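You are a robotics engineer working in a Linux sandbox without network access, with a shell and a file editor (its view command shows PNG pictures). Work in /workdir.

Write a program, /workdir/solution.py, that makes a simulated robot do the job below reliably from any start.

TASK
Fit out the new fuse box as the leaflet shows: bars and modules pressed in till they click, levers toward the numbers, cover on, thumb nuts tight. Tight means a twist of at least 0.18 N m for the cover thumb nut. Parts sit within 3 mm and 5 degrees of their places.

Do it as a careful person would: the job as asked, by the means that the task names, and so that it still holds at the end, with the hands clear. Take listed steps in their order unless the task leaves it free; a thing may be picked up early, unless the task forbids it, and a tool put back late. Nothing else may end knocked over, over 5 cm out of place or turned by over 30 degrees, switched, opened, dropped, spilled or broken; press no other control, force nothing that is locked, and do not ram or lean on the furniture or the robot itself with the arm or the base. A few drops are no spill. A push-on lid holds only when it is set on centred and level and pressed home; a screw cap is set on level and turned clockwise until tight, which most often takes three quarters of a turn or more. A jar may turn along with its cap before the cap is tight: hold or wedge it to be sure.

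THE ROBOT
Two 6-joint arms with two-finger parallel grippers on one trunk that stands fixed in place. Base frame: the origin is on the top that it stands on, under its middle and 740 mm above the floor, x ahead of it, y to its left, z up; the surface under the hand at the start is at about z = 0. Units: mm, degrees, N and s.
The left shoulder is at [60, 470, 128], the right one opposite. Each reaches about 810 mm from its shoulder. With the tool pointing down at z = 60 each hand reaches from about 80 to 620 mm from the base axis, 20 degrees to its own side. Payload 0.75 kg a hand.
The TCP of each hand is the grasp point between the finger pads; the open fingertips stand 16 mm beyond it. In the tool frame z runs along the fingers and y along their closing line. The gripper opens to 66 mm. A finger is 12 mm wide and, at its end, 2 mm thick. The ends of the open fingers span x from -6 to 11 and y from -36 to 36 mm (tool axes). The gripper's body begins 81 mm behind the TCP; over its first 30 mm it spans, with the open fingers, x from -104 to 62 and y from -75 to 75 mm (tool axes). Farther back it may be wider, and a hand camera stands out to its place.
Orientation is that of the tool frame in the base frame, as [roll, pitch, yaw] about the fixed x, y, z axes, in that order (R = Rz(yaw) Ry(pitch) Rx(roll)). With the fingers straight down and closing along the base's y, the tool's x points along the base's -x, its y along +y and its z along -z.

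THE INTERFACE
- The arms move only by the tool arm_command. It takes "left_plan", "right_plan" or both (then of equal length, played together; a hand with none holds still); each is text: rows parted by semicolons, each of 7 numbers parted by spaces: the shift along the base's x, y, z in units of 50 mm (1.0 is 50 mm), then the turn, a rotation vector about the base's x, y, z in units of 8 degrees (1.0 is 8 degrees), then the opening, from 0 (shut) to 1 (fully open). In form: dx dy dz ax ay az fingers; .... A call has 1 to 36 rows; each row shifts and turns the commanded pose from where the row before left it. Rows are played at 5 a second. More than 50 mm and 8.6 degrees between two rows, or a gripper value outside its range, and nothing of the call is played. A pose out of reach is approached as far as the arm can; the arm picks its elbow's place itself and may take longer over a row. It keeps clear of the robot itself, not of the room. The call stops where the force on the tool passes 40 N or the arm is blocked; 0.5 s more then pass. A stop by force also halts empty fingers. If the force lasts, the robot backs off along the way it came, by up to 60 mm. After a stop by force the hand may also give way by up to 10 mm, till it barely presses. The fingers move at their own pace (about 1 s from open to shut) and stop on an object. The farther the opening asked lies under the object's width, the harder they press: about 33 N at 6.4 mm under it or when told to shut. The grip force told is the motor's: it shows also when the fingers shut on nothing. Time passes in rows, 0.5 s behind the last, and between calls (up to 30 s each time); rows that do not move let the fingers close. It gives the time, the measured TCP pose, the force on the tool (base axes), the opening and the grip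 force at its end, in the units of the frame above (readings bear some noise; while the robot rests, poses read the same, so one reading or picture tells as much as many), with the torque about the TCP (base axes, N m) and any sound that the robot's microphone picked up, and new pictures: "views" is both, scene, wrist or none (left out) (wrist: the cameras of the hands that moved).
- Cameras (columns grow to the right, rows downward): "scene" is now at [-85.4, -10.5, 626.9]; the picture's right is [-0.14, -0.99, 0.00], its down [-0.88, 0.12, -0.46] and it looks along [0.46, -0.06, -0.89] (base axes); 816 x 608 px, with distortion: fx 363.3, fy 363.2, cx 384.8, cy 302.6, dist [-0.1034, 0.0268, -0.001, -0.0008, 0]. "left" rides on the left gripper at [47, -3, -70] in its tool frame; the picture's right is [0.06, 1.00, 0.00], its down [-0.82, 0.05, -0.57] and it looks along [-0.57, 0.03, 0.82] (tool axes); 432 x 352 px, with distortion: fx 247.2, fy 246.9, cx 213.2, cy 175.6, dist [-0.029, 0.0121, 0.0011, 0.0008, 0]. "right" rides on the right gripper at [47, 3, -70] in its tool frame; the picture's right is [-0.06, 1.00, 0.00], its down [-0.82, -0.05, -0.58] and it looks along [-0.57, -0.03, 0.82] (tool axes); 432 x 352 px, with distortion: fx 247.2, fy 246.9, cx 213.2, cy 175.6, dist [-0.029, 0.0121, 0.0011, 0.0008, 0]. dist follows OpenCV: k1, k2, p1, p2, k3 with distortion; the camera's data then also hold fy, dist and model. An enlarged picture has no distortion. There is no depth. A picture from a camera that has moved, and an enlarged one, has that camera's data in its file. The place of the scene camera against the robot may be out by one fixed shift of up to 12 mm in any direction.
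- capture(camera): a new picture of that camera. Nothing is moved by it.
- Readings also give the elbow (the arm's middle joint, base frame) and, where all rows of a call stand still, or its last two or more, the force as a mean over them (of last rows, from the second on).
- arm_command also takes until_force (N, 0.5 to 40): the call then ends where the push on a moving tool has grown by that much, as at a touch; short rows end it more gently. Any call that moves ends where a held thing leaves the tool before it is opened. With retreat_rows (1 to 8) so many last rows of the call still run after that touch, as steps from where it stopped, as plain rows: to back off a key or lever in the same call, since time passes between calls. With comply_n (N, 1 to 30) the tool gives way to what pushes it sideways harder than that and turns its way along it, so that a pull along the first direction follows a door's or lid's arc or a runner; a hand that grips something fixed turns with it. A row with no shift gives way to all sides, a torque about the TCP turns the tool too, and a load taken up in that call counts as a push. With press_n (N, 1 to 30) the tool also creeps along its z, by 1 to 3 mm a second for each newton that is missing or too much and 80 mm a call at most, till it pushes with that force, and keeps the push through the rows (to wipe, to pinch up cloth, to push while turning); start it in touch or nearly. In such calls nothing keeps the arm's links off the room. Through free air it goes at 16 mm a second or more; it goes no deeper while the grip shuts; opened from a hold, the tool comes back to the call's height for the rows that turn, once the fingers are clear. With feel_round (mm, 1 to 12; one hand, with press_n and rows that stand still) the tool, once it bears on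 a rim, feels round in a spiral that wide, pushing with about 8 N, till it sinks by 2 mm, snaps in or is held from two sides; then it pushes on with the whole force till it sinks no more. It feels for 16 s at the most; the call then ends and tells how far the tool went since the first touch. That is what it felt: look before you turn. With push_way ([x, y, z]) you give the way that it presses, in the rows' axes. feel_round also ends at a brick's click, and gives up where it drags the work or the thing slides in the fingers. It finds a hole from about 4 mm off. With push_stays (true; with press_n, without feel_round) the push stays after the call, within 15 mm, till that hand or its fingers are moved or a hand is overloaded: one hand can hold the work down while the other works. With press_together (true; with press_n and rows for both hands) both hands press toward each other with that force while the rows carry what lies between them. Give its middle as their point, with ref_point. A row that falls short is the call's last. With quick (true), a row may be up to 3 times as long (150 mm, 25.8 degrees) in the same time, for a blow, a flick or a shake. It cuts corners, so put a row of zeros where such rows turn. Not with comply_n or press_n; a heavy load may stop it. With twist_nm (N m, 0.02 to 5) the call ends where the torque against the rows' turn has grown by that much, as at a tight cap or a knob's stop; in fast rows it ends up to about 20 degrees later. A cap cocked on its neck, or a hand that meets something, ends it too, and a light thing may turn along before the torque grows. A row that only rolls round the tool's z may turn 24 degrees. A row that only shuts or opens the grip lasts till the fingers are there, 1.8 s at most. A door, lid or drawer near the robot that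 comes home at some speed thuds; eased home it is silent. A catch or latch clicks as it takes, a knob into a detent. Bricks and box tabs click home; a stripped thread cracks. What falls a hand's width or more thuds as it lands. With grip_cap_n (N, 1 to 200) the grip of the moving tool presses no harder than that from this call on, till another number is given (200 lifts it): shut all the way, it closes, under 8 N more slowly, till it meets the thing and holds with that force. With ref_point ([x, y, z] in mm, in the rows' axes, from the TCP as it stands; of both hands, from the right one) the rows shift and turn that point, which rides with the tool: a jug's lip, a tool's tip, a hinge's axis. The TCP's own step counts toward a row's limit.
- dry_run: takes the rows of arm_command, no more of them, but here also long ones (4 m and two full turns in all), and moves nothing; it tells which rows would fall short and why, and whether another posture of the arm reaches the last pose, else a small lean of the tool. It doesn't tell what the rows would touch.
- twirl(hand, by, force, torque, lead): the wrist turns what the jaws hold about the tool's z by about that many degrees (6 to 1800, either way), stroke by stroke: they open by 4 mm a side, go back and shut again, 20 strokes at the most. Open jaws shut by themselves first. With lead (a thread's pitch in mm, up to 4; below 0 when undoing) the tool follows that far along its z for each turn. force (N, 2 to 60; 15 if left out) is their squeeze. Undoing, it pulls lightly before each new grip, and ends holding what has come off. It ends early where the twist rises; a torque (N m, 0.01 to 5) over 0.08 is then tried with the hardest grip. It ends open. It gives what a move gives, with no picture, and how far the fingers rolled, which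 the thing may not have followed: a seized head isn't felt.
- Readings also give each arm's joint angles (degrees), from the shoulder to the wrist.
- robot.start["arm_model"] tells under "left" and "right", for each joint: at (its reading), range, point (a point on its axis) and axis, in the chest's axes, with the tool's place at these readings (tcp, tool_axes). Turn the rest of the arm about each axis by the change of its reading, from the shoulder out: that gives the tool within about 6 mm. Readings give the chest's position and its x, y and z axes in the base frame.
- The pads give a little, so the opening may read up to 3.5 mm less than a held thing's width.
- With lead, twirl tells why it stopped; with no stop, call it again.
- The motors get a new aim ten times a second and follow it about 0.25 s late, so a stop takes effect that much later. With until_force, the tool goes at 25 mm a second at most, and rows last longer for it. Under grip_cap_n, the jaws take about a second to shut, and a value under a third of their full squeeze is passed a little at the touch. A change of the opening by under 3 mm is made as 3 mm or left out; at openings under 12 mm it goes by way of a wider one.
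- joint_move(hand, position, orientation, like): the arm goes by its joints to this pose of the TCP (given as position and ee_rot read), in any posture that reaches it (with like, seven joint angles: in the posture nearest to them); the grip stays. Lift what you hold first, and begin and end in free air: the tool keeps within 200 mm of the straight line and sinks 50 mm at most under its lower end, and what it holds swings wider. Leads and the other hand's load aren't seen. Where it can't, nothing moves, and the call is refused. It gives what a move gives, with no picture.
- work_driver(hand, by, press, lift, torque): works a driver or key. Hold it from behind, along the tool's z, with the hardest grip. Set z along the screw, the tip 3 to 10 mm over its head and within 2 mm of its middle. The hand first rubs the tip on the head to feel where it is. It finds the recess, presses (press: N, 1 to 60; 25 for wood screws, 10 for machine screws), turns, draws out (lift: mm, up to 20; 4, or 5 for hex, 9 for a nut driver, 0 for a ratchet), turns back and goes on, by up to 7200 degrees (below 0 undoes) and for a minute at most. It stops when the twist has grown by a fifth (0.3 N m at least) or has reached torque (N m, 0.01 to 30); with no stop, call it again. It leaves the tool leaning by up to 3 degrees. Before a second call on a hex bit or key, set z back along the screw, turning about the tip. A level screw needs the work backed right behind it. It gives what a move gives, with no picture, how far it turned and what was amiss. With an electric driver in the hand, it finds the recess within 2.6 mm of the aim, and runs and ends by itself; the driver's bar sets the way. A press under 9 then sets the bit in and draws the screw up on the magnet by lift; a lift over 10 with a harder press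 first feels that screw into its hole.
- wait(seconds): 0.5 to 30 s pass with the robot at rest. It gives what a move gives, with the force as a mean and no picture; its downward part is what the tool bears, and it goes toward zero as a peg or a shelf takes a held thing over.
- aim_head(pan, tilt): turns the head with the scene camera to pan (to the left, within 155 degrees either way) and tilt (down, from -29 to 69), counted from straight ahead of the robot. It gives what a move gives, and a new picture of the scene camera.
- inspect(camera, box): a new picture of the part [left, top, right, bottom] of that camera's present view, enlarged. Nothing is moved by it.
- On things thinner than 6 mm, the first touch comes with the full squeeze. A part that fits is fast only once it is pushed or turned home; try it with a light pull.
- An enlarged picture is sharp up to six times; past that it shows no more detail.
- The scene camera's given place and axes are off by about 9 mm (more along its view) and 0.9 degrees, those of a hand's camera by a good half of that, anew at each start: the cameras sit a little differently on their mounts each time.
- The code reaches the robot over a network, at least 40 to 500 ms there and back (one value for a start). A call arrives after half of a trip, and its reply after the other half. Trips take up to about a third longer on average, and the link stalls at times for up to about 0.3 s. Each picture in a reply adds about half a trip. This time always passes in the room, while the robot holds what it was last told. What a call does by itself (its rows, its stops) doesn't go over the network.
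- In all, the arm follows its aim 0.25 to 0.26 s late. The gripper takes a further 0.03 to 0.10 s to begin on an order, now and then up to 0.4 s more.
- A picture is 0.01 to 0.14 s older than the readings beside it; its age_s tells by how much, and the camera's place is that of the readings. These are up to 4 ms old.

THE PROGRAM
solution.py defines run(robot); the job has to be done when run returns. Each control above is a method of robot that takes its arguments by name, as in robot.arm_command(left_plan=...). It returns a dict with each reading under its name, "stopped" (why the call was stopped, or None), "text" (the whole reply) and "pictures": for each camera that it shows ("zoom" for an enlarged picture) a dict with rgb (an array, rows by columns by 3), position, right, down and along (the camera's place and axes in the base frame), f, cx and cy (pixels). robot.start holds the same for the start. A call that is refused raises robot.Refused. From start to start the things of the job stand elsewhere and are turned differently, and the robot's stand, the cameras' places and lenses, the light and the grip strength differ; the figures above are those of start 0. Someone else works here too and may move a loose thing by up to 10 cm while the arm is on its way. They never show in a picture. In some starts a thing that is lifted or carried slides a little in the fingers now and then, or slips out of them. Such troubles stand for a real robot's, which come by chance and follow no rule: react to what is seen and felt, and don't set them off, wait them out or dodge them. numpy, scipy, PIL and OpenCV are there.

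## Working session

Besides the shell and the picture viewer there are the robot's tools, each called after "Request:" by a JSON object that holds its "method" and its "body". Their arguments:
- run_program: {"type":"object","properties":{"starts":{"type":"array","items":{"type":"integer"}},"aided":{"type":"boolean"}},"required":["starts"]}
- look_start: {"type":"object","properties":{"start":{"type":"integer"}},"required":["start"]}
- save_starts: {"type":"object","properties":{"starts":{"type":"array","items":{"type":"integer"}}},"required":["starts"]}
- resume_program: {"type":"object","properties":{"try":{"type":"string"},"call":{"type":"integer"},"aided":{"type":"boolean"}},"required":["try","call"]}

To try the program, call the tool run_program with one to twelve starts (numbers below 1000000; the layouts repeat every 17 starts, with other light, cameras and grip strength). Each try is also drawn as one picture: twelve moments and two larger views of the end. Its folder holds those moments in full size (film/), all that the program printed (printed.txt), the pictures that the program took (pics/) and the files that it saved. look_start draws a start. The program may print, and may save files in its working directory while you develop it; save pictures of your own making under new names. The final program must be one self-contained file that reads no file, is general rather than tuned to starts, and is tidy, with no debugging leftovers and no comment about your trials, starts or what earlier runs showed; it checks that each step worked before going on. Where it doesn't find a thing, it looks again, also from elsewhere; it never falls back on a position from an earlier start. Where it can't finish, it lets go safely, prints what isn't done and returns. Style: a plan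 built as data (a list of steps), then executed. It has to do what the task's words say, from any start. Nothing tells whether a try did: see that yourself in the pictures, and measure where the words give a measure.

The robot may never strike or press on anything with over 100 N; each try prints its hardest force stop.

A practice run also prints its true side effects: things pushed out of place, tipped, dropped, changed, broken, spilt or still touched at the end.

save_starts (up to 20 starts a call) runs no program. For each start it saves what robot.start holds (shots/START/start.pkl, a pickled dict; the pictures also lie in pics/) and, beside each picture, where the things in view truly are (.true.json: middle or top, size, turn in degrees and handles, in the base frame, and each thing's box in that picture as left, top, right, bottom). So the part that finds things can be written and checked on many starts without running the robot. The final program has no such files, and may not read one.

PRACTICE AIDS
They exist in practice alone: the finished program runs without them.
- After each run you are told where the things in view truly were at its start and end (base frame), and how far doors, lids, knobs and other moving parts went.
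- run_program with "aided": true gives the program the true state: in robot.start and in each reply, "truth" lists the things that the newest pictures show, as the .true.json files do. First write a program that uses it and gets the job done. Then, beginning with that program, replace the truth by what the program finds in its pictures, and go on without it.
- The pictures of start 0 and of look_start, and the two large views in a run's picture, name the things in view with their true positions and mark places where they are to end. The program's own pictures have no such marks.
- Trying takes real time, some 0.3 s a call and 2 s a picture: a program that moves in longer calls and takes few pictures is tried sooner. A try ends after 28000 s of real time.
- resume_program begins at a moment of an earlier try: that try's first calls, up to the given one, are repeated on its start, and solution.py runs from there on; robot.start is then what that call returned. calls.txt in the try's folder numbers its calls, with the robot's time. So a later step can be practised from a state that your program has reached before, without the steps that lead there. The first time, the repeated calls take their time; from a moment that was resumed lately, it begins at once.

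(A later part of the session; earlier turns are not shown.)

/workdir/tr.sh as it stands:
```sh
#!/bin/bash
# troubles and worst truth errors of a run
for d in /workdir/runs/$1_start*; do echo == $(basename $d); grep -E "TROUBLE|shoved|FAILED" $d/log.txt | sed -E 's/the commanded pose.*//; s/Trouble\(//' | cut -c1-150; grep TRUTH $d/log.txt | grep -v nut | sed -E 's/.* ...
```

```bash
cd /workdir; ./tr.sh 043 | grep -v "'dropped'" | cut -c1-130; grep -n -E "DROP|TROUBLE|leg|stray|grip " runs/043_start148/log.txt | grep -A60 "DROP first" | cut -d: -f2- | cut -c1-170
```

```text
== 043_start148
554 c862 t1136 TROUBLE yellow breaker 'the left arm was stopped (stopped in row 15 (left hand): the held thing left the tool; 
763 c1140 t1489 TROUBLE orange breaker 'the right arm was stopped (stopped in row 4 (right hand): the held thing left the tool; 
841 c1237 t1614 TROUBLE green breaker 'the right arm was stopped (stopped in row 7 (right hand): the held thing left the tool; 
949 c1376 t1786 TROUBLE purple breaker 'the right arm was stopped (stopped in row 18 (right hand): the held thing left the tool; 
1211 c1730 t2219 TROUBLE first thumb nut 'the fingers are not at it')
1369 c1960 t2629 TROUBLE second thumb nut 'it is not where it was seen')
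1405 c2022 t2706 TROUBLE second thumb nut 'the left arm was stopped (stopped in row 10 (left hand): the held thing left the tool; 
1436 c2078 t2767 TROUBLE second thumb nut 'the fingers are not at it')
1472 c2140 t2843 TROUBLE second thumb nut 'the right arm was stopped (stopped in row 6 (right hand): the arm was blocked; 
1473 c2141 t2844 TROUBLE second thumb nut 'the right arm was stopped (stopped in row 3 (right hand): the held thing left the tool;
1500 c2190 t2898 TROUBLE second thumb nut "something is in the fingers' way")
1533 c2250 t2960 TROUBLE second thumb nut 'the right arm was stopped (stopped in row 5 (right hand): the held thing left the tool;
1566 c2312 t3029 TROUBLE second thumb nut 'the right arm was stopped (stopped in row 4 (right hand): the held thing left the tool;
1600 c2369 t3095 TROUBLE second thumb nut 'the right arm was stopped (stopped in row 6 (right hand): the arm was blocked; 
1632 c2428 t3154 TROUBLE second thumb nut 'the fingers are not at it')
1664 c2477 t3205 TROUBLE second thumb nut 'the fingers are not at it')
1695 c2525 t3253 TROUBLE second thumb nut 'the fingers are not at it')
1696 c2525 t3253 FAILED Traceback (most recent call last):
worst 1 1.4 1.7 11
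== 043_start149
1087 c1497 t1922 TROUBLE blank module 'it does not go home')
1105 c1513 t1946 TROUBLE blank module 'it has slid in the fingers')
1214 c1674 t2159 TROUBLE cover 'it is not between the fingers')
1243 c1734 t2227 TROUBLE cover 'it is not between the fingers')
1399 c1991 t2623 TROUBLE first thumb nut "something is in the fingers' way")
1464 c2087 t2782 TROUBLE second thumb nut "something is in the fingers' way")
1493 c2123 t2848 TROUBLE second thumb nut 'it is not where it was seen')
1561 c2234 t2990 TROUBLE second thumb nut 'it is not where it was seen')
worst 1. 1. 0.8 11
== 043_start150
109 c193 t372 TROUBLE neutral bar 'it is not where it was seen')
138 c225 t437 TROUBLE neutral bar 'it is not where it was seen')
165 c257 t488 TROUBLE neutral bar 'it is not where it was seen')
192 c288 t542 TROUBLE neutral bar 'it is not where it was seen')
731 c1014 t1779 TROUBLE blue breaker 'the right arm was stopped (stopped in row 5 (right hand): the held thing left the tool; 
1172 c1597 t2732 TROUBLE cover 'it has slid in the fingers')
1267 c1719 t2942 TROUBLE first thumb nut 'it is not where it was seen')
1282 c1745 t2989 TROUBLE first thumb nut 'it is not where it was seen')
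1323 c1804 t3088 TROUBLE first thumb nut 'it has slid in the fingers')
1360 c1845 t3175 TROUBLE first thumb nut 'it is not at its seat')
1385 c1884 t3234 TROUBLE first thumb nut 'the fingers are not at it')
worst 1.1 0.8 1.7 11
== 043_start151
53 c121 t179 shoved left [-0.9  0.5  0. ] [623.9 268.2  18.2] [-0.  -0.5 -0.9] None
54 c122 t180 TROUBLE neutral bar 'no grip brings it toward its seat')
worst 1 0.7 1.7 11
1248 c1786 t2298 DROP first thumb nut [-33.2 -32.5  13.6] []
1249 c1786 t2298 TROUBLE first thumb nut Trouble('dropped')
1260 c1806 t2304 stray first thumb nut 0.56 2 [183.  295.3  10.7] [0.  0.1 1. ]
1265 c1810 t2304 stray second thumb nut 0.26 4 [192.1  58.   95.1] [-0.9 -0.1  0.5]
1273 c1827 t2328 stray second thumb nut 0.62 3 [170.5 294.7  18.1] [-0.   0.1  1. ]
1275 c1827 t2328 leg first thumb nut left 1 4.92 True False [205.2 166.2  74.2] [0. 0. 1.]
1283 c1835 t2353 grip [ 0.3 -0.3  1.  -0.2  0.   0. ]
1367 c1958 t2626 leg second thumb nut left 50 1.82 True False [201.5 -29.6  74.2] [0. 0. 1.]
1369 c1960 t2629 TROUBLE second thumb nut Trouble('it is not where it was seen')
1380 c1983 t2636 stray second thumb nut 0.00 3 [0.  0.  8.5] [0. 0. 1.]
1388 c2001 t2655 stray second thumb nut 0.71 3 [182.  162.8 109.4] [-0.4  0.2  0.9]
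1390 c2001 t2655 leg second thumb nut left 31 1.67 True False [201.5 -29.6  74.2] [0. 0. 1.]
1392 c2003 t2678 leg second thumb nut left 31 4.63 True False [201.5 -29.6  74.2] [0. 0. 1.]
1394 c2005 t2680 leg second thumb nut left 1 5.35 True False [201.5 -29.6  74.2] [0. 0. 1.]
1402 c2017 t2699 grip [-0.6  0.7  3.7 -0.3  1.3 -0.1]
1405 c2022 t2706 TROUBLE second thumb nut Trouble('the left arm was stopped (stopped in row 10 (left hand): the held thing left the tool; the commanded pose is now the me
1415 c2047 t2714 stray second thumb nut 0.23 2 [172.7 -10.9  93.9] [-0.8 -0.4  0.4]
1423 c2067 t2735 stray second thumb nut 0.75 3 [139.3  61.  106.7] [-0.3  0.2  0.9]
1425 c2067 t2735 leg second thumb nut right 40 1.75 True False [ 222.9 -125.5   74.2] [0. 0. 1.]
1427 c2069 t2757 leg second thumb nut right 1 5.41 True False [ 222.9 -125.5   74.2] [0. 0. 1.]
1435 c2078 t2767 grip [-3.   0.   6.7 -3.5 -6.2 -0.1]
1436 c2078 t2767 TROUBLE second thumb nut Trouble('the fingers are not at it')
1446 c2097 t2776 stray second thumb nut 0.23 2 [185.1 -46.5  93.5] [-0.8 -0.4  0.4]
1454 c2116 t2791 stray second thumb nut 0.73 3 [138.2  60.9 109. ] [-0.3  0.2  0.9]
1457 c2118 t2809 leg second thumb nut right 40 1.77 True False [ 222.9 -125.5   74.2] [0. 0. 1.]
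1459 c2120 t2816 leg second thumb nut right 11 5.44 True False [ 222.9 -125.5   74.2] [0. 0. 1.]
1461 c2122 t2821 leg second thumb nut right 50 12.99 True False [ 222.9 -125.5   74.2] [0. 0. 1.]
1469 c2135 t2837 grip [ 1.1 -0.4  2.7 -1.9 -3.2 -0.2]
1472 c2140 t2843 TROUBLE second thumb nut Trouble('the right arm was stopped (stopped in row 6 (right hand): the arm was blocked; the commanded pose is now the measured o
1473 c2141 t2844 TROUBLE second thumb nut Trouble('the right arm was stopped (stopped in row 3 (right hand): the held thing left the tool; the commanded pose is now the m
1483 c2162 t2854 stray second thumb nut 0.00 2 [0.  0.  8.5] [0. 0. 1.]
1490 c2179 t2868 stray second thumb nut 0.72 2 [119.1  24.2 101.1] [-0.1 -0.2  1. ]
1492 c2179 t2868 leg second thumb nut right 31 1.51 True False [ 230.3 -150.1   74.2] [0. 0. 1.]
1494 c2181 t2887 leg second thumb nut right 41 4.79 True False [ 230.3 -150.1   74.2] [0. 0. 1.]
1500 c2190 t2898 TROUBLE second thumb nut Trouble("something is in the fingers' way")
1510 c2211 t2907 stray second thumb nut 0.00 2 [0.  0.  8.5] [0. 0. 1.]
1517 c2230 t2922 stray second thumb nut 0.71 2 [118.3  24.5 103.1] [-0.1 -0.3  1. ]
1520 c2232 t2936 leg second thumb nut right 31 1.91 True False [ 230.3 -150.1   74.2] [0. 0. 1.]
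1522 c2234 t2943 leg second thumb nut right 31 6.37 True False [ 230.3 -150.1   74.2] [0. 0. 1.]
1530 c2245 t2955 grip [ 2.7  0.7  2.3 -1.4  0.2 -0.2]
1533 c2250 t2960 TROUBLE second thumb nut Trouble('the right arm was stopped (stopped in row 5 (right hand): the held thing left the tool; the commanded pose is now the m
1544 c2272 t2970 stray second thumb nut 0.00 3 [0.  0.  8.5] [0. 0. 1.]
1552 c2295 t2987 stray second thumb nut 0.74 3 [103.4   4.4  94.7] [-0.2  0.1  1. ]
1554 c2295 t2987 leg second thumb nut right 11 5.59 True False [ 228.6 -159.9   74.2] [0. 0. 1.]
1556 c2297 t3008 leg second thumb nut right 40 9.52 True False [ 228.6 -159.9   74.2] [0. 0. 1.]
1564 c2309 t3025 grip [ -2.8  -1.3   2.6   4.4 -11.   -0.4]
1566 c2312 t3029 TROUBLE second thumb nut Trouble('the right arm was stopped (stopped in row 4 (right hand): the held thing left the tool; the commanded pose is now the m
1578 c2335 t3038 stray second thumb nut 0.00 4 [0.  0.  8.5] [0. 0. 1.]
1585 c2352 t3055 stray second thumb nut 0.72 2 [109.4  15.9 103.3] [-0.2  0.2  1. ]
1587 c2352 t3055 leg second thumb nut right 11 3.74 True False [ 227.9 -155.    74.2] [0. 0. 1.]
1589 c2354 t3074 leg second thumb nut right 40 8.41 True False [ 227.9 -155.    74.2] [0. 0. 1.]
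1597 c2364 t3089 grip [-0.5 -1.1  3.6  2.5 -4.1 -0.1]
1600 c2369 t3095 TROUBLE second thumb nut Trouble('the right arm was stopped (stopped in row 6 (right hand): the arm was blocked; the commanded pose is now the measured o
1611 c2392 t3104 stray second thumb nut 0.00 3 [0.  0.  8.5] [0. 0. 1.]
1618 c2411 t3120 stray second thumb nut 0.75 2 [ 99.8 -11.6 101. ] [-0.3  0.1  1. ]
1621 c2413 t3134 leg second thumb nut right 11 6.06 True False [ 238.4 -168.8   74.2] [0. 0. 1.]
1623 c2415 t3141 leg second thumb nut right 11 10.86 True False [ 238.4 -168.8   74.2] [0. 0. 1.]
1631 c2428 t3154 grip [ -9.6  -2.7  10.6  11.7 -35.1  -0.4]
1632 c2428 t3154 TROUBLE second thumb nut Trouble('the fingers are not at it')
1644 c2449 t3163 stray second thumb nut 0.00 4 [0.  0.  8.5] [0. 0. 1.]
1651 c2466 t3179 stray second thumb nut 0.73 2 [101.7 -12.5  95.3] [-0.2  0.1  1. ]
```

```bash
cd /workdir; sed -n 85,225p runs/043_start150/log.txt | grep -E "DROP|TROUBLE|leg|stray|loose|rival|dropview" | cut -c1-190; echo; sed -n 1245,1400p runs/043_start150/log.txt | grep -E "DROP|TROUBLE|leg|stray|loose|rival|dropview|grip" | cut -c1-190; grep -E "DROP" runs/043_start148/log.txt | tail -2; grep -n "STATE pre" runs/043_start148/log.txt | tail -14 | head -4
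```

```text
100 c185 t311 stray neutral bar 0.36 1 [295.2   9.   36. ] [-0.   0.2 -1. ]
102 c186 t311 dropview
103 c186 t311 leg neutral bar right ('spare', 14) 65.46 False False [ 104.8 -106.4   35. ] [-1.  0.  0.]
104 c188 t353 loose neutral bar 0.42 [ -0.2   1.6  18.9   0.3 -10.5   0.5]
105 c188 t353 leg neutral bar right ('spare', 14) 53.54 False False [389.5  18.5  35. ] [-1.  0.  0.]
106 c190 t358 loose neutral bar 0.51 [ -5.2   0.9   8.9  -2.1 -10.9  -0.8]
107 c190 t358 leg neutral bar left 9 32.10 False False [476.5 348.3   7. ] [0. 1. 0.]
108 c193 t372 loose neutral bar 0.13 [ 2.  -0.  -3.2  3.3  4.7  0.9]
109 c193 t372 TROUBLE neutral bar Trouble('it is not where it was seen')
130 c219 t380 stray neutral bar 0.34 1 [287.9   8.2  52.5] [-0.4  0.5 -0.8]
132 c219 t380 leg neutral bar right ('spare', 23) 48.07 False False [  94.7 -151.     7. ] [0. 1. 0.]
133 c221 t421 loose neutral bar 0.36 [ 15.8   3.9 -10.8   6.2  -2.3  31.2]
134 c221 t421 leg neutral bar right ('spare', 14) 55.87 False False [404.1  72.6  35. ] [-1.  0.  0.]
135 c223 t430 loose neutral bar 0.34 [-10.6   6.8   5.8 -26.   -5.  -36.9]
136 c223 t430 leg neutral bar right 26 41.21 False False [  96.8 -169.4    7. ] [0. 1. 0.]
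137 c225 t437 loose neutral bar 0.14 [ 17.9   6.3  -6.3 -18.2  16.3   2.8]
138 c225 t437 TROUBLE neutral bar Trouble('it is not where it was seen')
159 c251 t444 stray neutral bar 0.42 1 [279.1   7.6  68.1] [ 0.5 -0.5 -0.7]
163 c255 t480 leg neutral bar right 11 36.05 False False [ 361.7 -205.7    7. ] [ 0. -1.  0.]
164 c257 t488 loose neutral bar 0.11 [ 15.1   3.9  17.6 -11.6  -9.5  43. ]
165 c257 t488 TROUBLE neutral bar Trouble('it is not where it was seen')
186 c284 t497 stray neutral bar 0.35 1 [291.1   9.2  47.4] [ 0.4  0.5 -0.8]
188 c284 t497 leg neutral bar left ('spare', 14) 51.50 False False [421.3 253.9  35. ] [1. 0. 0.]
189 c286 t536 loose neutral bar 0.35 [ 0.4 -7.3  1.4  8.7 -6.8  0.9]
190 c286 t536 leg neutral bar left 21 43.50 False False [400.4 359.1   7. ] [0. 1. 0.]
191 c288 t542 loose neutral bar 0.21 [  9.2  -5.1   0.5  10.8   0.7 -31.1]
192 c288 t542 TROUBLE neutral bar Trouble('it is not where it was seen')
213 c314 t549 stray neutral bar 0.36 1 [295.9   8.9  37.5] [-0.   0.3 -0.9]
215 c314 t549 leg neutral bar right ('spare', 14) 63.38 False False [423.5  53.8  35. ] [-1.  0.  0.]
216 c316 t589 loose neutral bar 0.39 [ 2.4 -0.3 -2.1 -1.1  8.7  0.1]
217 c316 t589 leg neutral bar left ('spare', 14) 67.51 False False [428.6 -48.6  35. ] [1. 0. 0.]
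218 c319 t602 loose neutral bar 0.63 [  0.4   0.5  -0.7   2.2 -22.2   1. ]
219 c319 t602 leg neutral bar left ('spare', 14) 71.13 False False [458.  344.1  35. ] [-1.  0.  0.]
220 c321 t612 loose neutral bar 0.46 [-0.6 -1.2 -0.3 -0.1  5.3 -0.4]
222 c324 t616 loose neutral bar 0.47 [-0.   0.3  0.  -1.   2.4 -0.5]
224 c326 t619 loose neutral bar 0.38 [ 0.8  0.  -0.5 -0.7  3.2  0.1]

1246 c1682 t2877 loose first thumb nut 0.49 [-0.1 -0.   0.4  0.1 -0.1 -0. ]
1247 c1682 t2877 grip [ 0.4 -0.4  0.4  0.3  0.  -0.1]
1250 c1691 t2895 DROP first thumb nut [72.6 24.7  6.7] [('cover thumb nut', [230.0, -14.0, 97.0], 66)]
1251 c1691 t2895 TROUBLE first thumb nut Trouble('dropped')
1262 c1716 t2904 stray first thumb nut 0.46 2 [223.9 -17.6 112.4] [ 0.1  0.9 -0.3]
1264 c1717 t2904 dropview
1265 c1717 t2904 leg first thumb nut left ('spare', 26) 48.40 False False [102.3 230.5  12.7] [0. 1. 0.]
1266 c1719 t2942 loose first thumb nut 0.20 [ 3.4  5.4 -1.7 -5.  -6.2 -2.1]
1267 c1719 t2942 TROUBLE first thumb nut Trouble('it is not where it was seen')
1278 c1743 t2949 stray first thumb nut 0.41 2 [225.1 -17.6 110.4] [-0.  -0.9 -0.4]
1280 c1743 t2949 leg first thumb nut left ('spare', 26) 28.93 False False [105.8 167.4   0. ] [0. 0. 1.]
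1281 c1745 t2989 loose first thumb nut 0.20 [  1.6   6.    0.6  -9.1 -12.   -4.3]
1282 c1745 t2989 TROUBLE first thumb nut Trouble('it is not where it was seen')
1293 c1768 t2996 stray first thumb nut 0.24 2 [213.  -16.2 102.9] [-0.3  0.2  0.9]
1299 c1781 t3025 stray first thumb nut 0.30 1 [230.2 -12.9  93.7] [ 0.1 -0.2  1. ]
1302 c1783 t3043 leg first thumb nut left 40 7.24 True False [199.8  65.7  74.2] [0. 0. 1.]
1303 c1785 t3051 loose first thumb nut 0.45 [-3.4 -2.  -7.1  5.1  7.4  0.9]
1304 c1785 t3051 leg first thumb nut left ('spare', 26) 31.86 False False [173.3 173.    0. ] [0. 0. 1.]
1305 c1787 t3059 loose first thumb nut 0.36 [-2.  -0.1  4.  -0.8 14.1  0.9]
1306 c1787 t3059 leg first thumb nut left 40 7.46 True False [199.8  65.7  74.2] [0. 0. 1.]
1307 c1789 t3062 loose first thumb nut 0.44 [ 0.5  0.1  2.7 -0.4  1.8  0.2]
1309 c1791 t3066 loose first thumb nut 0.32 [-1.3 -0.2  0.8  0.5  7.4  0.3]
1311 c1794 t3070 loose first thumb nut 0.35 [-0.4 -0.2  0.5 -0.5  1.5  0.2]
1313 c1796 t3072 loose first thumb nut 0.30 [ 1.2 -0.3  1.7 -3.8  0.8  1.4]
1314 c1796 t3072 grip [ 1.1 -0.2 -1.1 -3.7 -1.3  0.1]
1323 c1804 t3088 TROUBLE first thumb nut Trouble('it has slid in the fingers')
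1329 c1811 t3097 leg first thumb nut left True 25.86 False False [276.5 349.4   0. ] [0. 0. 1.]
1332 c1820 t3121 loose first thumb nut 0.38 [ 0.3 -0.7  0.5 -0.2  0.  -0. ]
1333 c1821 t3123 leg first thumb nut left 0 1.15 True False [199.8  65.7  74.2] [0. 0. 1.]
1334 c1823 t3129 rival 0.48 0.48 [ 0.   0.   0.1  0.  -0.1 -0. ]
1335 c1823 t3129 loose first thumb nut 0.48 [ 0.1  0.4  0.8  0.1 -0.2 -0. ]
1337 c1825 t3132 loose first thumb nut 0.41 [-0.1  0.3 -0.3  0.1  0.3 -0. ]
1339 c1827 t3135 loose first thumb nut 0.33 [-0.4  0.  -0.1 -0.1 -0.3 -0. ]
1341 c1829 t3137 loose first thumb nut 0.28 [ 1.   0.   1.3 -0.2  0.  -0. ]
1342 c1829 t3137 grip [ 1.2 -0.4 -1.8 -0.3  0.1 -0.1]
1360 c1845 t3175 TROUBLE first thumb nut Trouble('it is not at its seat')
1372 c1871 t3184 stray first thumb nut 0.57 3 [194.   52.5  92.9] [ 0.3 -0.1  1. ]
1374 c1871 t3184 leg first thumb nut left 0 0.95 True False [199.8  65.7  74.2] [0. 0. 1.]
1375 c1873 t3218 loose first thumb nut 0.68 [ 3.8  1.6 -7.4  4.6  5.7  2. ]
1376 c1873 t3218 leg first thumb nut left 0 1.89 True False [199.8  65.7  74.2] [0. 0. 1.]
1377 c1875 t3221 loose first thumb nut 0.62 [-0.6  0.8 -0.8  2.9  4.4  1.4]
1379 c1877 t3224 loose first thumb nut 0.48 [ 0.3  1.3 -0.2  6.  -1.3  0. ]
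1381 c1879 t3227 loose first thumb nut 0.50 [ 0.5  2.1  1.7 16.4 -4.5 -0.3]
1383 c1884 t3234 loose first thumb nut 0.31 [ 0.1  0.6 -2.3  1.3 -1.2 -0.7]
1384 c1884 t3234 grip [ 2.9 -0.9  3.5  0.8 -1.5  0. ]
1385 c1884 t3234 TROUBLE first thumb nut Trouble('the fingers are not at it')
1397 c1908 t3242 stray first thumb nut 0.58 3 [197.4  53.6  84.6] [ 0.2 -0.1  1. ]
1140 c1630 t2106 DROP cover [30.9 19.4  9.9] [('fuse box cover', [280.0, 39.0, 82.0], 18)]
1248 c1786 t2298 DROP first thumb nut [-33.2 -32.5  13.6] []
1048:1048 c1512 t1952 STATE pre1512 call 1512
1142:1142 c1631 t2107 STATE pre1631 call 1631
1212:1212 c1731 t2221 STATE pre1731 call 1731
1250:1250 c1787 t2300 STATE pre1787 call 1787
```

```bash
cd /workdir && wc -l src/*.py && cat src/g_table.py
```

```text
   156 src/a_geometry.py
   164 src/b_shapes.py
   299 src/c_parts.py
   499 src/d_vision.py
   167 src/e_arm.py
   222 src/f_planning.py
   250 src/g_table.py
    93 src/h_calibration.py
   478 src/i_job.py
  2328 total


# ---------------------------------------------------------------------------
# What lies where, as the head's camera sees it
# ---------------------------------------------------------------------------

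PARKED = np.array([12.0, -35.0, 113.0, 0.0, 35.0, 0.0])
ROUGHLY_ON_TABLE, ON_TABLE = spreads(10, 10, 9, 1.1, 1.1, 3), spreads(6, 6, 2, 0.7, 0.7, 4)
LINKS = {0: Shape([block("dark", -32, 32, -52, 52, -60, 28)]),
         1: Shape([block("dark", -22, 22, -24, 24, 0, 300), block("dark", -35, 100, -62, 62, 250, 345)]),
         3: Shape([block("dark", -40, 40, -45, 45, 0, 330)]),
         6: Shape(GRIPPER_BODY.pieces + finger_pieces(66, 4, True))}
POLE = Shape([rod("steel", 0, 0, 56, 0, 20), loft("steel", (-30, 30, -30, 30, 0), (-140, -80, -28, 28, 400))])
ARM_FOOT = Shape([rod("dark", 0, 0, 114, 0, 20), rod("dark", 0, 0, 70, 0, 80), block("dark", -220, 0, -75, 75, 0, 50)])


def park(arms, room=None):
    """Folds the arms up and back, out of the head's sight. Without a map they draw straight back first."""
    for arm in arms:
        start = arm.joints
        parked = np.r_[PARKED[0] * arm.side, PARKED[1:5], np.clip(start[5], -100, 100)]
        if np.abs(start - parked)[:5].max() > 8:
            back = np.r_[start[0], -25, 95, 0, 75, start[5]]
            arm.follow(passage(arm, room, parked) if room else joint_steps(arm.shoulder, [start, back, parked]), 0)


class Table:
    """The poses of the base, the leaflets and the loose parts, and the heights of all else."""

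    def __init__(self, robot, arms):
        self.robot, self.arms = robot, arms
        self.correction = np.eye(4)
        self.base, self.leaflets, self.loose, self.seated = None, [], {}, []
        self.clutter = np.zeros(MAP_SHAPE, np.float32)
        self.view, (self.pan, self.tilt) = None, robot.start["head pan, tilt"]
        self.pans = (self.pan, 42.0, -42.0)

    @property
    def box(self):
        """The base with the parts that are seated on it, as one shape."""
        return assembly(tuple(self.seated))

    def things(self, without=None):
        found = [(self.box, self.base)] * (self.base is not None)
        return found + [(step.kind.shape, T) for step, T in self.loose.items() if step is not without]

    def scenery(self):
        """The leaflets and the robot itself."""
        found = [(LEAFLET.shape, T) for T in self.leaflets] + [(POLE, np.eye(4))]
        for arm in self.arms:
            frames = joint_frames(arm.shoulder, arm.joints)
            found += [(ARM_FOOT, shift(*arm.shoulder[:2]))] + [(shape, frames[index]) for index, shape in LINKS.items()]
        return found

    def room(self, without=None):
        things = self.things(without) + FIXTURES + [(LEAFLET_STEPS, T) for T in self.leaflets]
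        return Room(np.maximum(self.clutter, relief(things)))

    def look(self, points=None):
        """The whole view of the head's camera, or an enlarged one round some points."""
        lens = self.robot.start["pictures"]["scene"]
        corner = np.array(lens["rgb"].shape[1::-1], float)
        low, high = np.zeros(2), corner
        if points is not None:
            flat = (self.view.project(points) - self.view.centre) / self.view.f
            radial = np.minimum(np.sum(flat ** 2, 1, keepdims=True), 2.0)
            bent = flat * (1 + lens["dist"][0] * radial + lens["dist"][1] * radial ** 2)
            pixels = bent * lens["f"] + (lens["cx"], lens["cy"])
            extent = corner * np.clip(((np.ptp(pixels, axis=0) + 24) / corner).max(), 1 / 5, 1)
            low = np.clip((pixels.min(0) + pixels.max(0) - extent) / 2, 0, corner - extent)
            high = low + extent
        picture = self.robot.inspect(camera="scene", box=[int(value) for value in (*low, *high)])["pictures"]["zoom"]
        return View(picture, camera_pose(picture) @ self.correction)

    def find(self, kind, hint=None, effort=1):
        """The fit of a thing on the table that is not yet accounted for, or None. A hint is tried before searching."""
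        taken = self.things() + self.scenery()
        occupied, views = relief(taken[:len(self.things()) + len(self.leaflets)]) > 0, []

        def tried(T):
            middle = apply(T, kind.shape.middle)
            if occupied[tuple(cells_of(middle))]:
                return NO_FIT
            if not any(size(middle - seen) < 20 for seen, _ in views):
                views.append((middle, self.look(apply(T, kind.shape.vertices))))
            view = min(views, key=lambda entry: size(entry[0] - middle))[1]
            return judged(view, kind, T, taken, *((ROUGHLY_ON_TABLE, 4) if kind.shape.span > 320 else (ON_TABLE, 1)))

        def rank(fit):
            """Between poses that look the same, the hint's holds, or else the more usual way of lying."""
            if hint is not None and size(difference(fit.T, hint)[3:]) < 30:
                return fit.quality + 0.06
            return fit.quality - 0.04 * (min(fit.T[2, 0], fit.T[2, 2]) < -0.5 or (kind is NUT and fit.T[2, 2] < 0.5))

        fit = NO_FIT if hint is None else tried(hint)
        if fit.quality < GOOD_MATCH:
            fit = max([fit, *map(tried, search(self.view, kind, taken, effort))], key=rank)
        if fit.quality > 0:
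            fit = max([fit, *map(tried, kind.lookalikes(fit.T))], key=rank)
        note("find", kind.colour, round(fit.quality, 2), effort)
        return fit if fit.quality > (GOOD_MATCH if effort == 1 else FAIR_MATCH) else None

    def find_stray(self, step):
        """The best fit of a part that may lie in any way, on or against other things."""
        kind, known, scenery = step.kind, self.things(step), self.scenery()
        spots, fits = [], [NO_FIT]
        likely, _ = Novelty(self.view, known, scenery, self.clutter).search(kind, 1)
        for T in [*likely, self.base @ pose(-kind.shape.middle)]:
            if all(size((apply(T, kind.shape.middle) - spot)[:2]) > 70 for spot in spots):
                spots.append(apply(T, kind.shape.middle))
        for spot in spots:
            view = self.look(spot + np.outer(SIDES, (1, 1.35, 0)) * max(110, 0.65 * kind.shape.span))
            fits.append(fallen(Novelty(view, known, scenery, self.clutter), kind, known + scenery))
        fit = max(fits, key=by_quality)
        note("stray", step.name, fit.quality, len(spots), apply(fit.T, kind.shape.middle), fit.T[2, :3], view=fit.view, draw=[(kind.shape, fit.T)])
        return fit

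    def find_at_seat(self, step):
        seat = raised(self.base @ step.seat, step.fastening.resting / 2)
        view = self.look(apply(seat, step.kind.shape.vertices))
        fit = judged(view, step.kind, seat, self.things(step) + self.scenery(), spreads(1.5, 1.5, 3, 1.5, 1.5, 1), 2)
        note("seat?", step.name, fit.quality, difference(inverse(self.base) @ fit.T, step.seat), view=view, draw=[(step.kind.shape, fit.T)])
        return fit

    def find_parts(self, steps, doubted=None):
        """Looks for the parts of these steps: the easiest first, since each one found explains some of the picture.

        After a mishap with the doubted step's part, it and any that have moved may lie in any way."""
        hints, scores = {step: self.loose.pop(step, None) for step in steps}, {}
        hints = {step: T if T is not None and step.kind.lies_flat(T) else None for step, T in hints.items()}
        steps = sorted(steps, key=lambda step: (step.kind is not COVER, step.kind.colour in ("white", "dark"),
                                                step.kind is NUT, hints[step] is None))
        for effort in (1, 2, 3):
            for step in steps:
                fit = None if step in self.loose else self.find(step.kind, hints[step], effort)
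                if fit:
                    self.loose[step], scores[step] = step.kind.levelled(fit.T), fit.quality
        for step in steps if doubted else ():
            hint, middle = hints[step], step.kind.shape.middle
            unmoved = (step is not doubted and step in scores and hint is not None
                       and size(apply(self.loose[step], middle) - apply(hint, middle)) < 6)
            in_view = hint is None or self.view.shows(self.view.project(hint[:3, 3]), 25)
            if in_view and scores.get(step, 0) < (GOOD_MATCH if unmoved else SURE_MATCH):
                fit = self.find_stray(step)
                if fit.quality > max(FAIR_MATCH, 1.15 * scores.get(step, 0)):
                    self.loose[step] = fit.T

    def follow_base(self):
        """Finds the base anew if it is no longer where it was."""
        tallest = max([step.kind for step in self.seated] or [BASE], key=lambda kind: kind.shape.high[2])
        kind, before, self.base = replace(BASE, shape=self.box, colour=tallest.colour), self.base, None
        fit = self.find(kind, hint=before, effort=2)
        self.base = before if fit is None or size(difference(fit.T, before)) < 3 else BASE.levelled(fit.T)
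        note("follow", fit is not None, difference(self.base, before))

    def face(self, pan):
        """Turns the head, unless it looks that way, and takes a new picture."""
        if abs(pan - self.pan) > 1:
            self.robot.aim_head(pan=pan, tilt=self.tilt)
        self.pan = pan
        self.view = self.look()

    def find_leaflets(self):
        """Adds the leaflets in view that stand within reach."""
        for _ in range(3):
            taken = self.things() + self.scenery()
            found = [T for T in search(self.view, LEAFLET, taken, 2)
                     if T[0, 3] < TABLE_HIGH[0] and all(abs(T[1, 3] - other[1, 3]) > 410 for other in self.leaflets)]
            allowed = np.float32(~self.view.silhouette(taken))
            if not found or resemblance(self.view, LEAFLET.shape, found[0][None], allowed, 1.5) < 0.24:
                break
            prior = spreads(8, 8, 1, 0.3, 0.3, 2)
            fits = [sight(self.view, LEAFLET.shape, T, prior, taken)
                    for T in found[:3] if size(T[:3, 3] - found[0][:3, 3]) < 40]
            self.leaflets.append(LEAFLET.levelled(max(fits, key=by_quality).T))

    def map_clutter(self, views):
        """Whatever else hides the table may reach as high over each cell as it does in the pictures."""
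        points = np.dstack([MAP_LOW + CELL * np.moveaxis(np.indices(MAP_SHAPE), 0, -1), np.zeros(MAP_SHAPE)])
        self.clutter, seen, levels = np.zeros(MAP_SHAPE, np.float32), points[..., 0] < 0, np.arange(0, 270, 5)
        for view in views:
            wooden = (view.likeness(0) > 0.3) & (view.tone[..., 0] - view.tone[..., 2] > 0.19)
            other = np.uint8((view.ground == 0) & ~wooden & ~view.silhouette(self.things() + self.scenery(), 5))
            other = cv2.morphologyEx(other, cv2.MORPH_OPEN, np.ones((2, 2)))
            other = cv2.morphologyEx(other, cv2.MORPH_CLOSE, np.ones((7, 7)))
            other = np.float32(cv2.dilate(other, np.ones((3, 3))))
            fresh = view.shows(view.project(points), 12) & ~seen
            cells = np.argwhere(fresh & (sample(other, view.project(points)) > 0.5))
            for part in np.array_split(cells, 1 + len(cells) // 10000) if len(cells) else ():
                columns = view.project(points[tuple(part.T)][:, None] + np.outer(levels, (0, 0, 1)))
                covered = (sample(other, columns) > 0.5) | ~view.shows(columns, 0)
                self.clutter[tuple(part.T)] = 8 + 5 * np.cumprod(covered, 1).sum(1)
            seen |= fresh
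        self.clutter[~seen] = 100


FAIR_MATCH, GOOD_MATCH, SURE_MATCH = 0.3, 0.36, 0.52


def judged(view, kind, T, others, prior, tries):
    """Fits a thing near T. The quality here is that of its edges and its colours, and less where little of it shows."""
    others = [(shape, P) for shape, P in others if in_line(view, shape, P, kind.shape, T)]
    fit = sight(view, kind.shape, T, prior, others, tries)
    points = apply(fit.T, kind.shape.cloud[::1 + len(kind.shape.cloud) // 150])
    framed, uncovered = view.shows(view.project(points)).mean(), np.mean(~view.hidden(points, others))
    shown = min(1.0, framed / 0.85) ** 2 * min(1.0, uncovered / 0.4)
    return replace(fit, quality=fit.quality * shown * np.sqrt(max(colour_match(view, kind.shape, fit.T, others), 0.0)))


def anyhow(kind, T, shift_error, turn_error):
    """The prior for a part that may be shifted and turned in any way. A nut's turn about its axis does not show."""
    return spreads(*[shift_error] * 3, turn_error, turn_error, 0.2 if kind is NUT else turn_error, axes=T)


def seen_close(view, kind, T, others, doubt):
    """Fits a loose part in a hand camera's view. It is farther than `doubt` from T only if that fits much better."""
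    if kind.lies_flat(T):
        level, round_one = moved(T, 0.6 * difference(kind.levelled(T), T)), kind is NUT and abs(T[2, 2]) > 0.5
        near, far = (sight(view, kind.shape, level, spreads(d, d, 0.8, 0.35, 0.35, 0.2 if round_one else 0.7 * d),
                           others, tries) for d, tries in ((doubt, 1), (9, 2)))
    else:
        near, far = (sight(view, kind.shape, T, anyhow(kind, T, 0.7 * d, d), others, 2) for d in (doubt, 9))
    fit = far if far.quality > 1.12 * near.quality else near
    return replace(fit, quality=fit.quality * np.sqrt(max(colour_match(view, kind.shape, fit.T, others), 0.25)))


def fallen(novelty, kind, others):
    """The best fit among the poses at which a part explains much of what is new in a view."""
    view, (poses, scores), fits = novelty.view, novelty.search(kind, 2), [NO_FIT]
    for T in poses[scores > max(8 * kind.shape.span, 0.6 * scores.max())]:
        for along in (0, -8, 8):
            start = pose(along * view.T[:3, 2]) @ T
            if novelty.gap(kind.shape, start[None])[0] > -8:
                fits.append(judged(view, kind, start, others, anyhow(kind, T, 3.5, 7), 2))
    shares = novelty.score(kind.shape, np.array([fit.T for fit in fits]), 2.0) / max(scores.max(), 1.0)
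    best = np.argmax([fit.quality * np.clip(share, 0, 1) ** 0.5 for fit, share in zip(fits, shares)])
    note("fallen", scores, shares[best], fits[best].quality)
    return fits[best]


def in_line(view, shape, T, other, P):
    """Whether two things could overlap in a view."""
    a, b = view.project(apply(T, shape.vertices)), view.project(apply(P, other.vertices))
    return bool(np.all(a.min(0) < b.max(0) + 10) and np.all(b.min(0) < a.max(0) + 10))


@lru_cache(maxsize=None)
def assembly(steps):
    return Shape(BASE.shape.pieces + [(apply(step.seat, vertices), colour)
                                      for step in steps for vertices, colour in step.kind.shape.pieces], 2.5)
```

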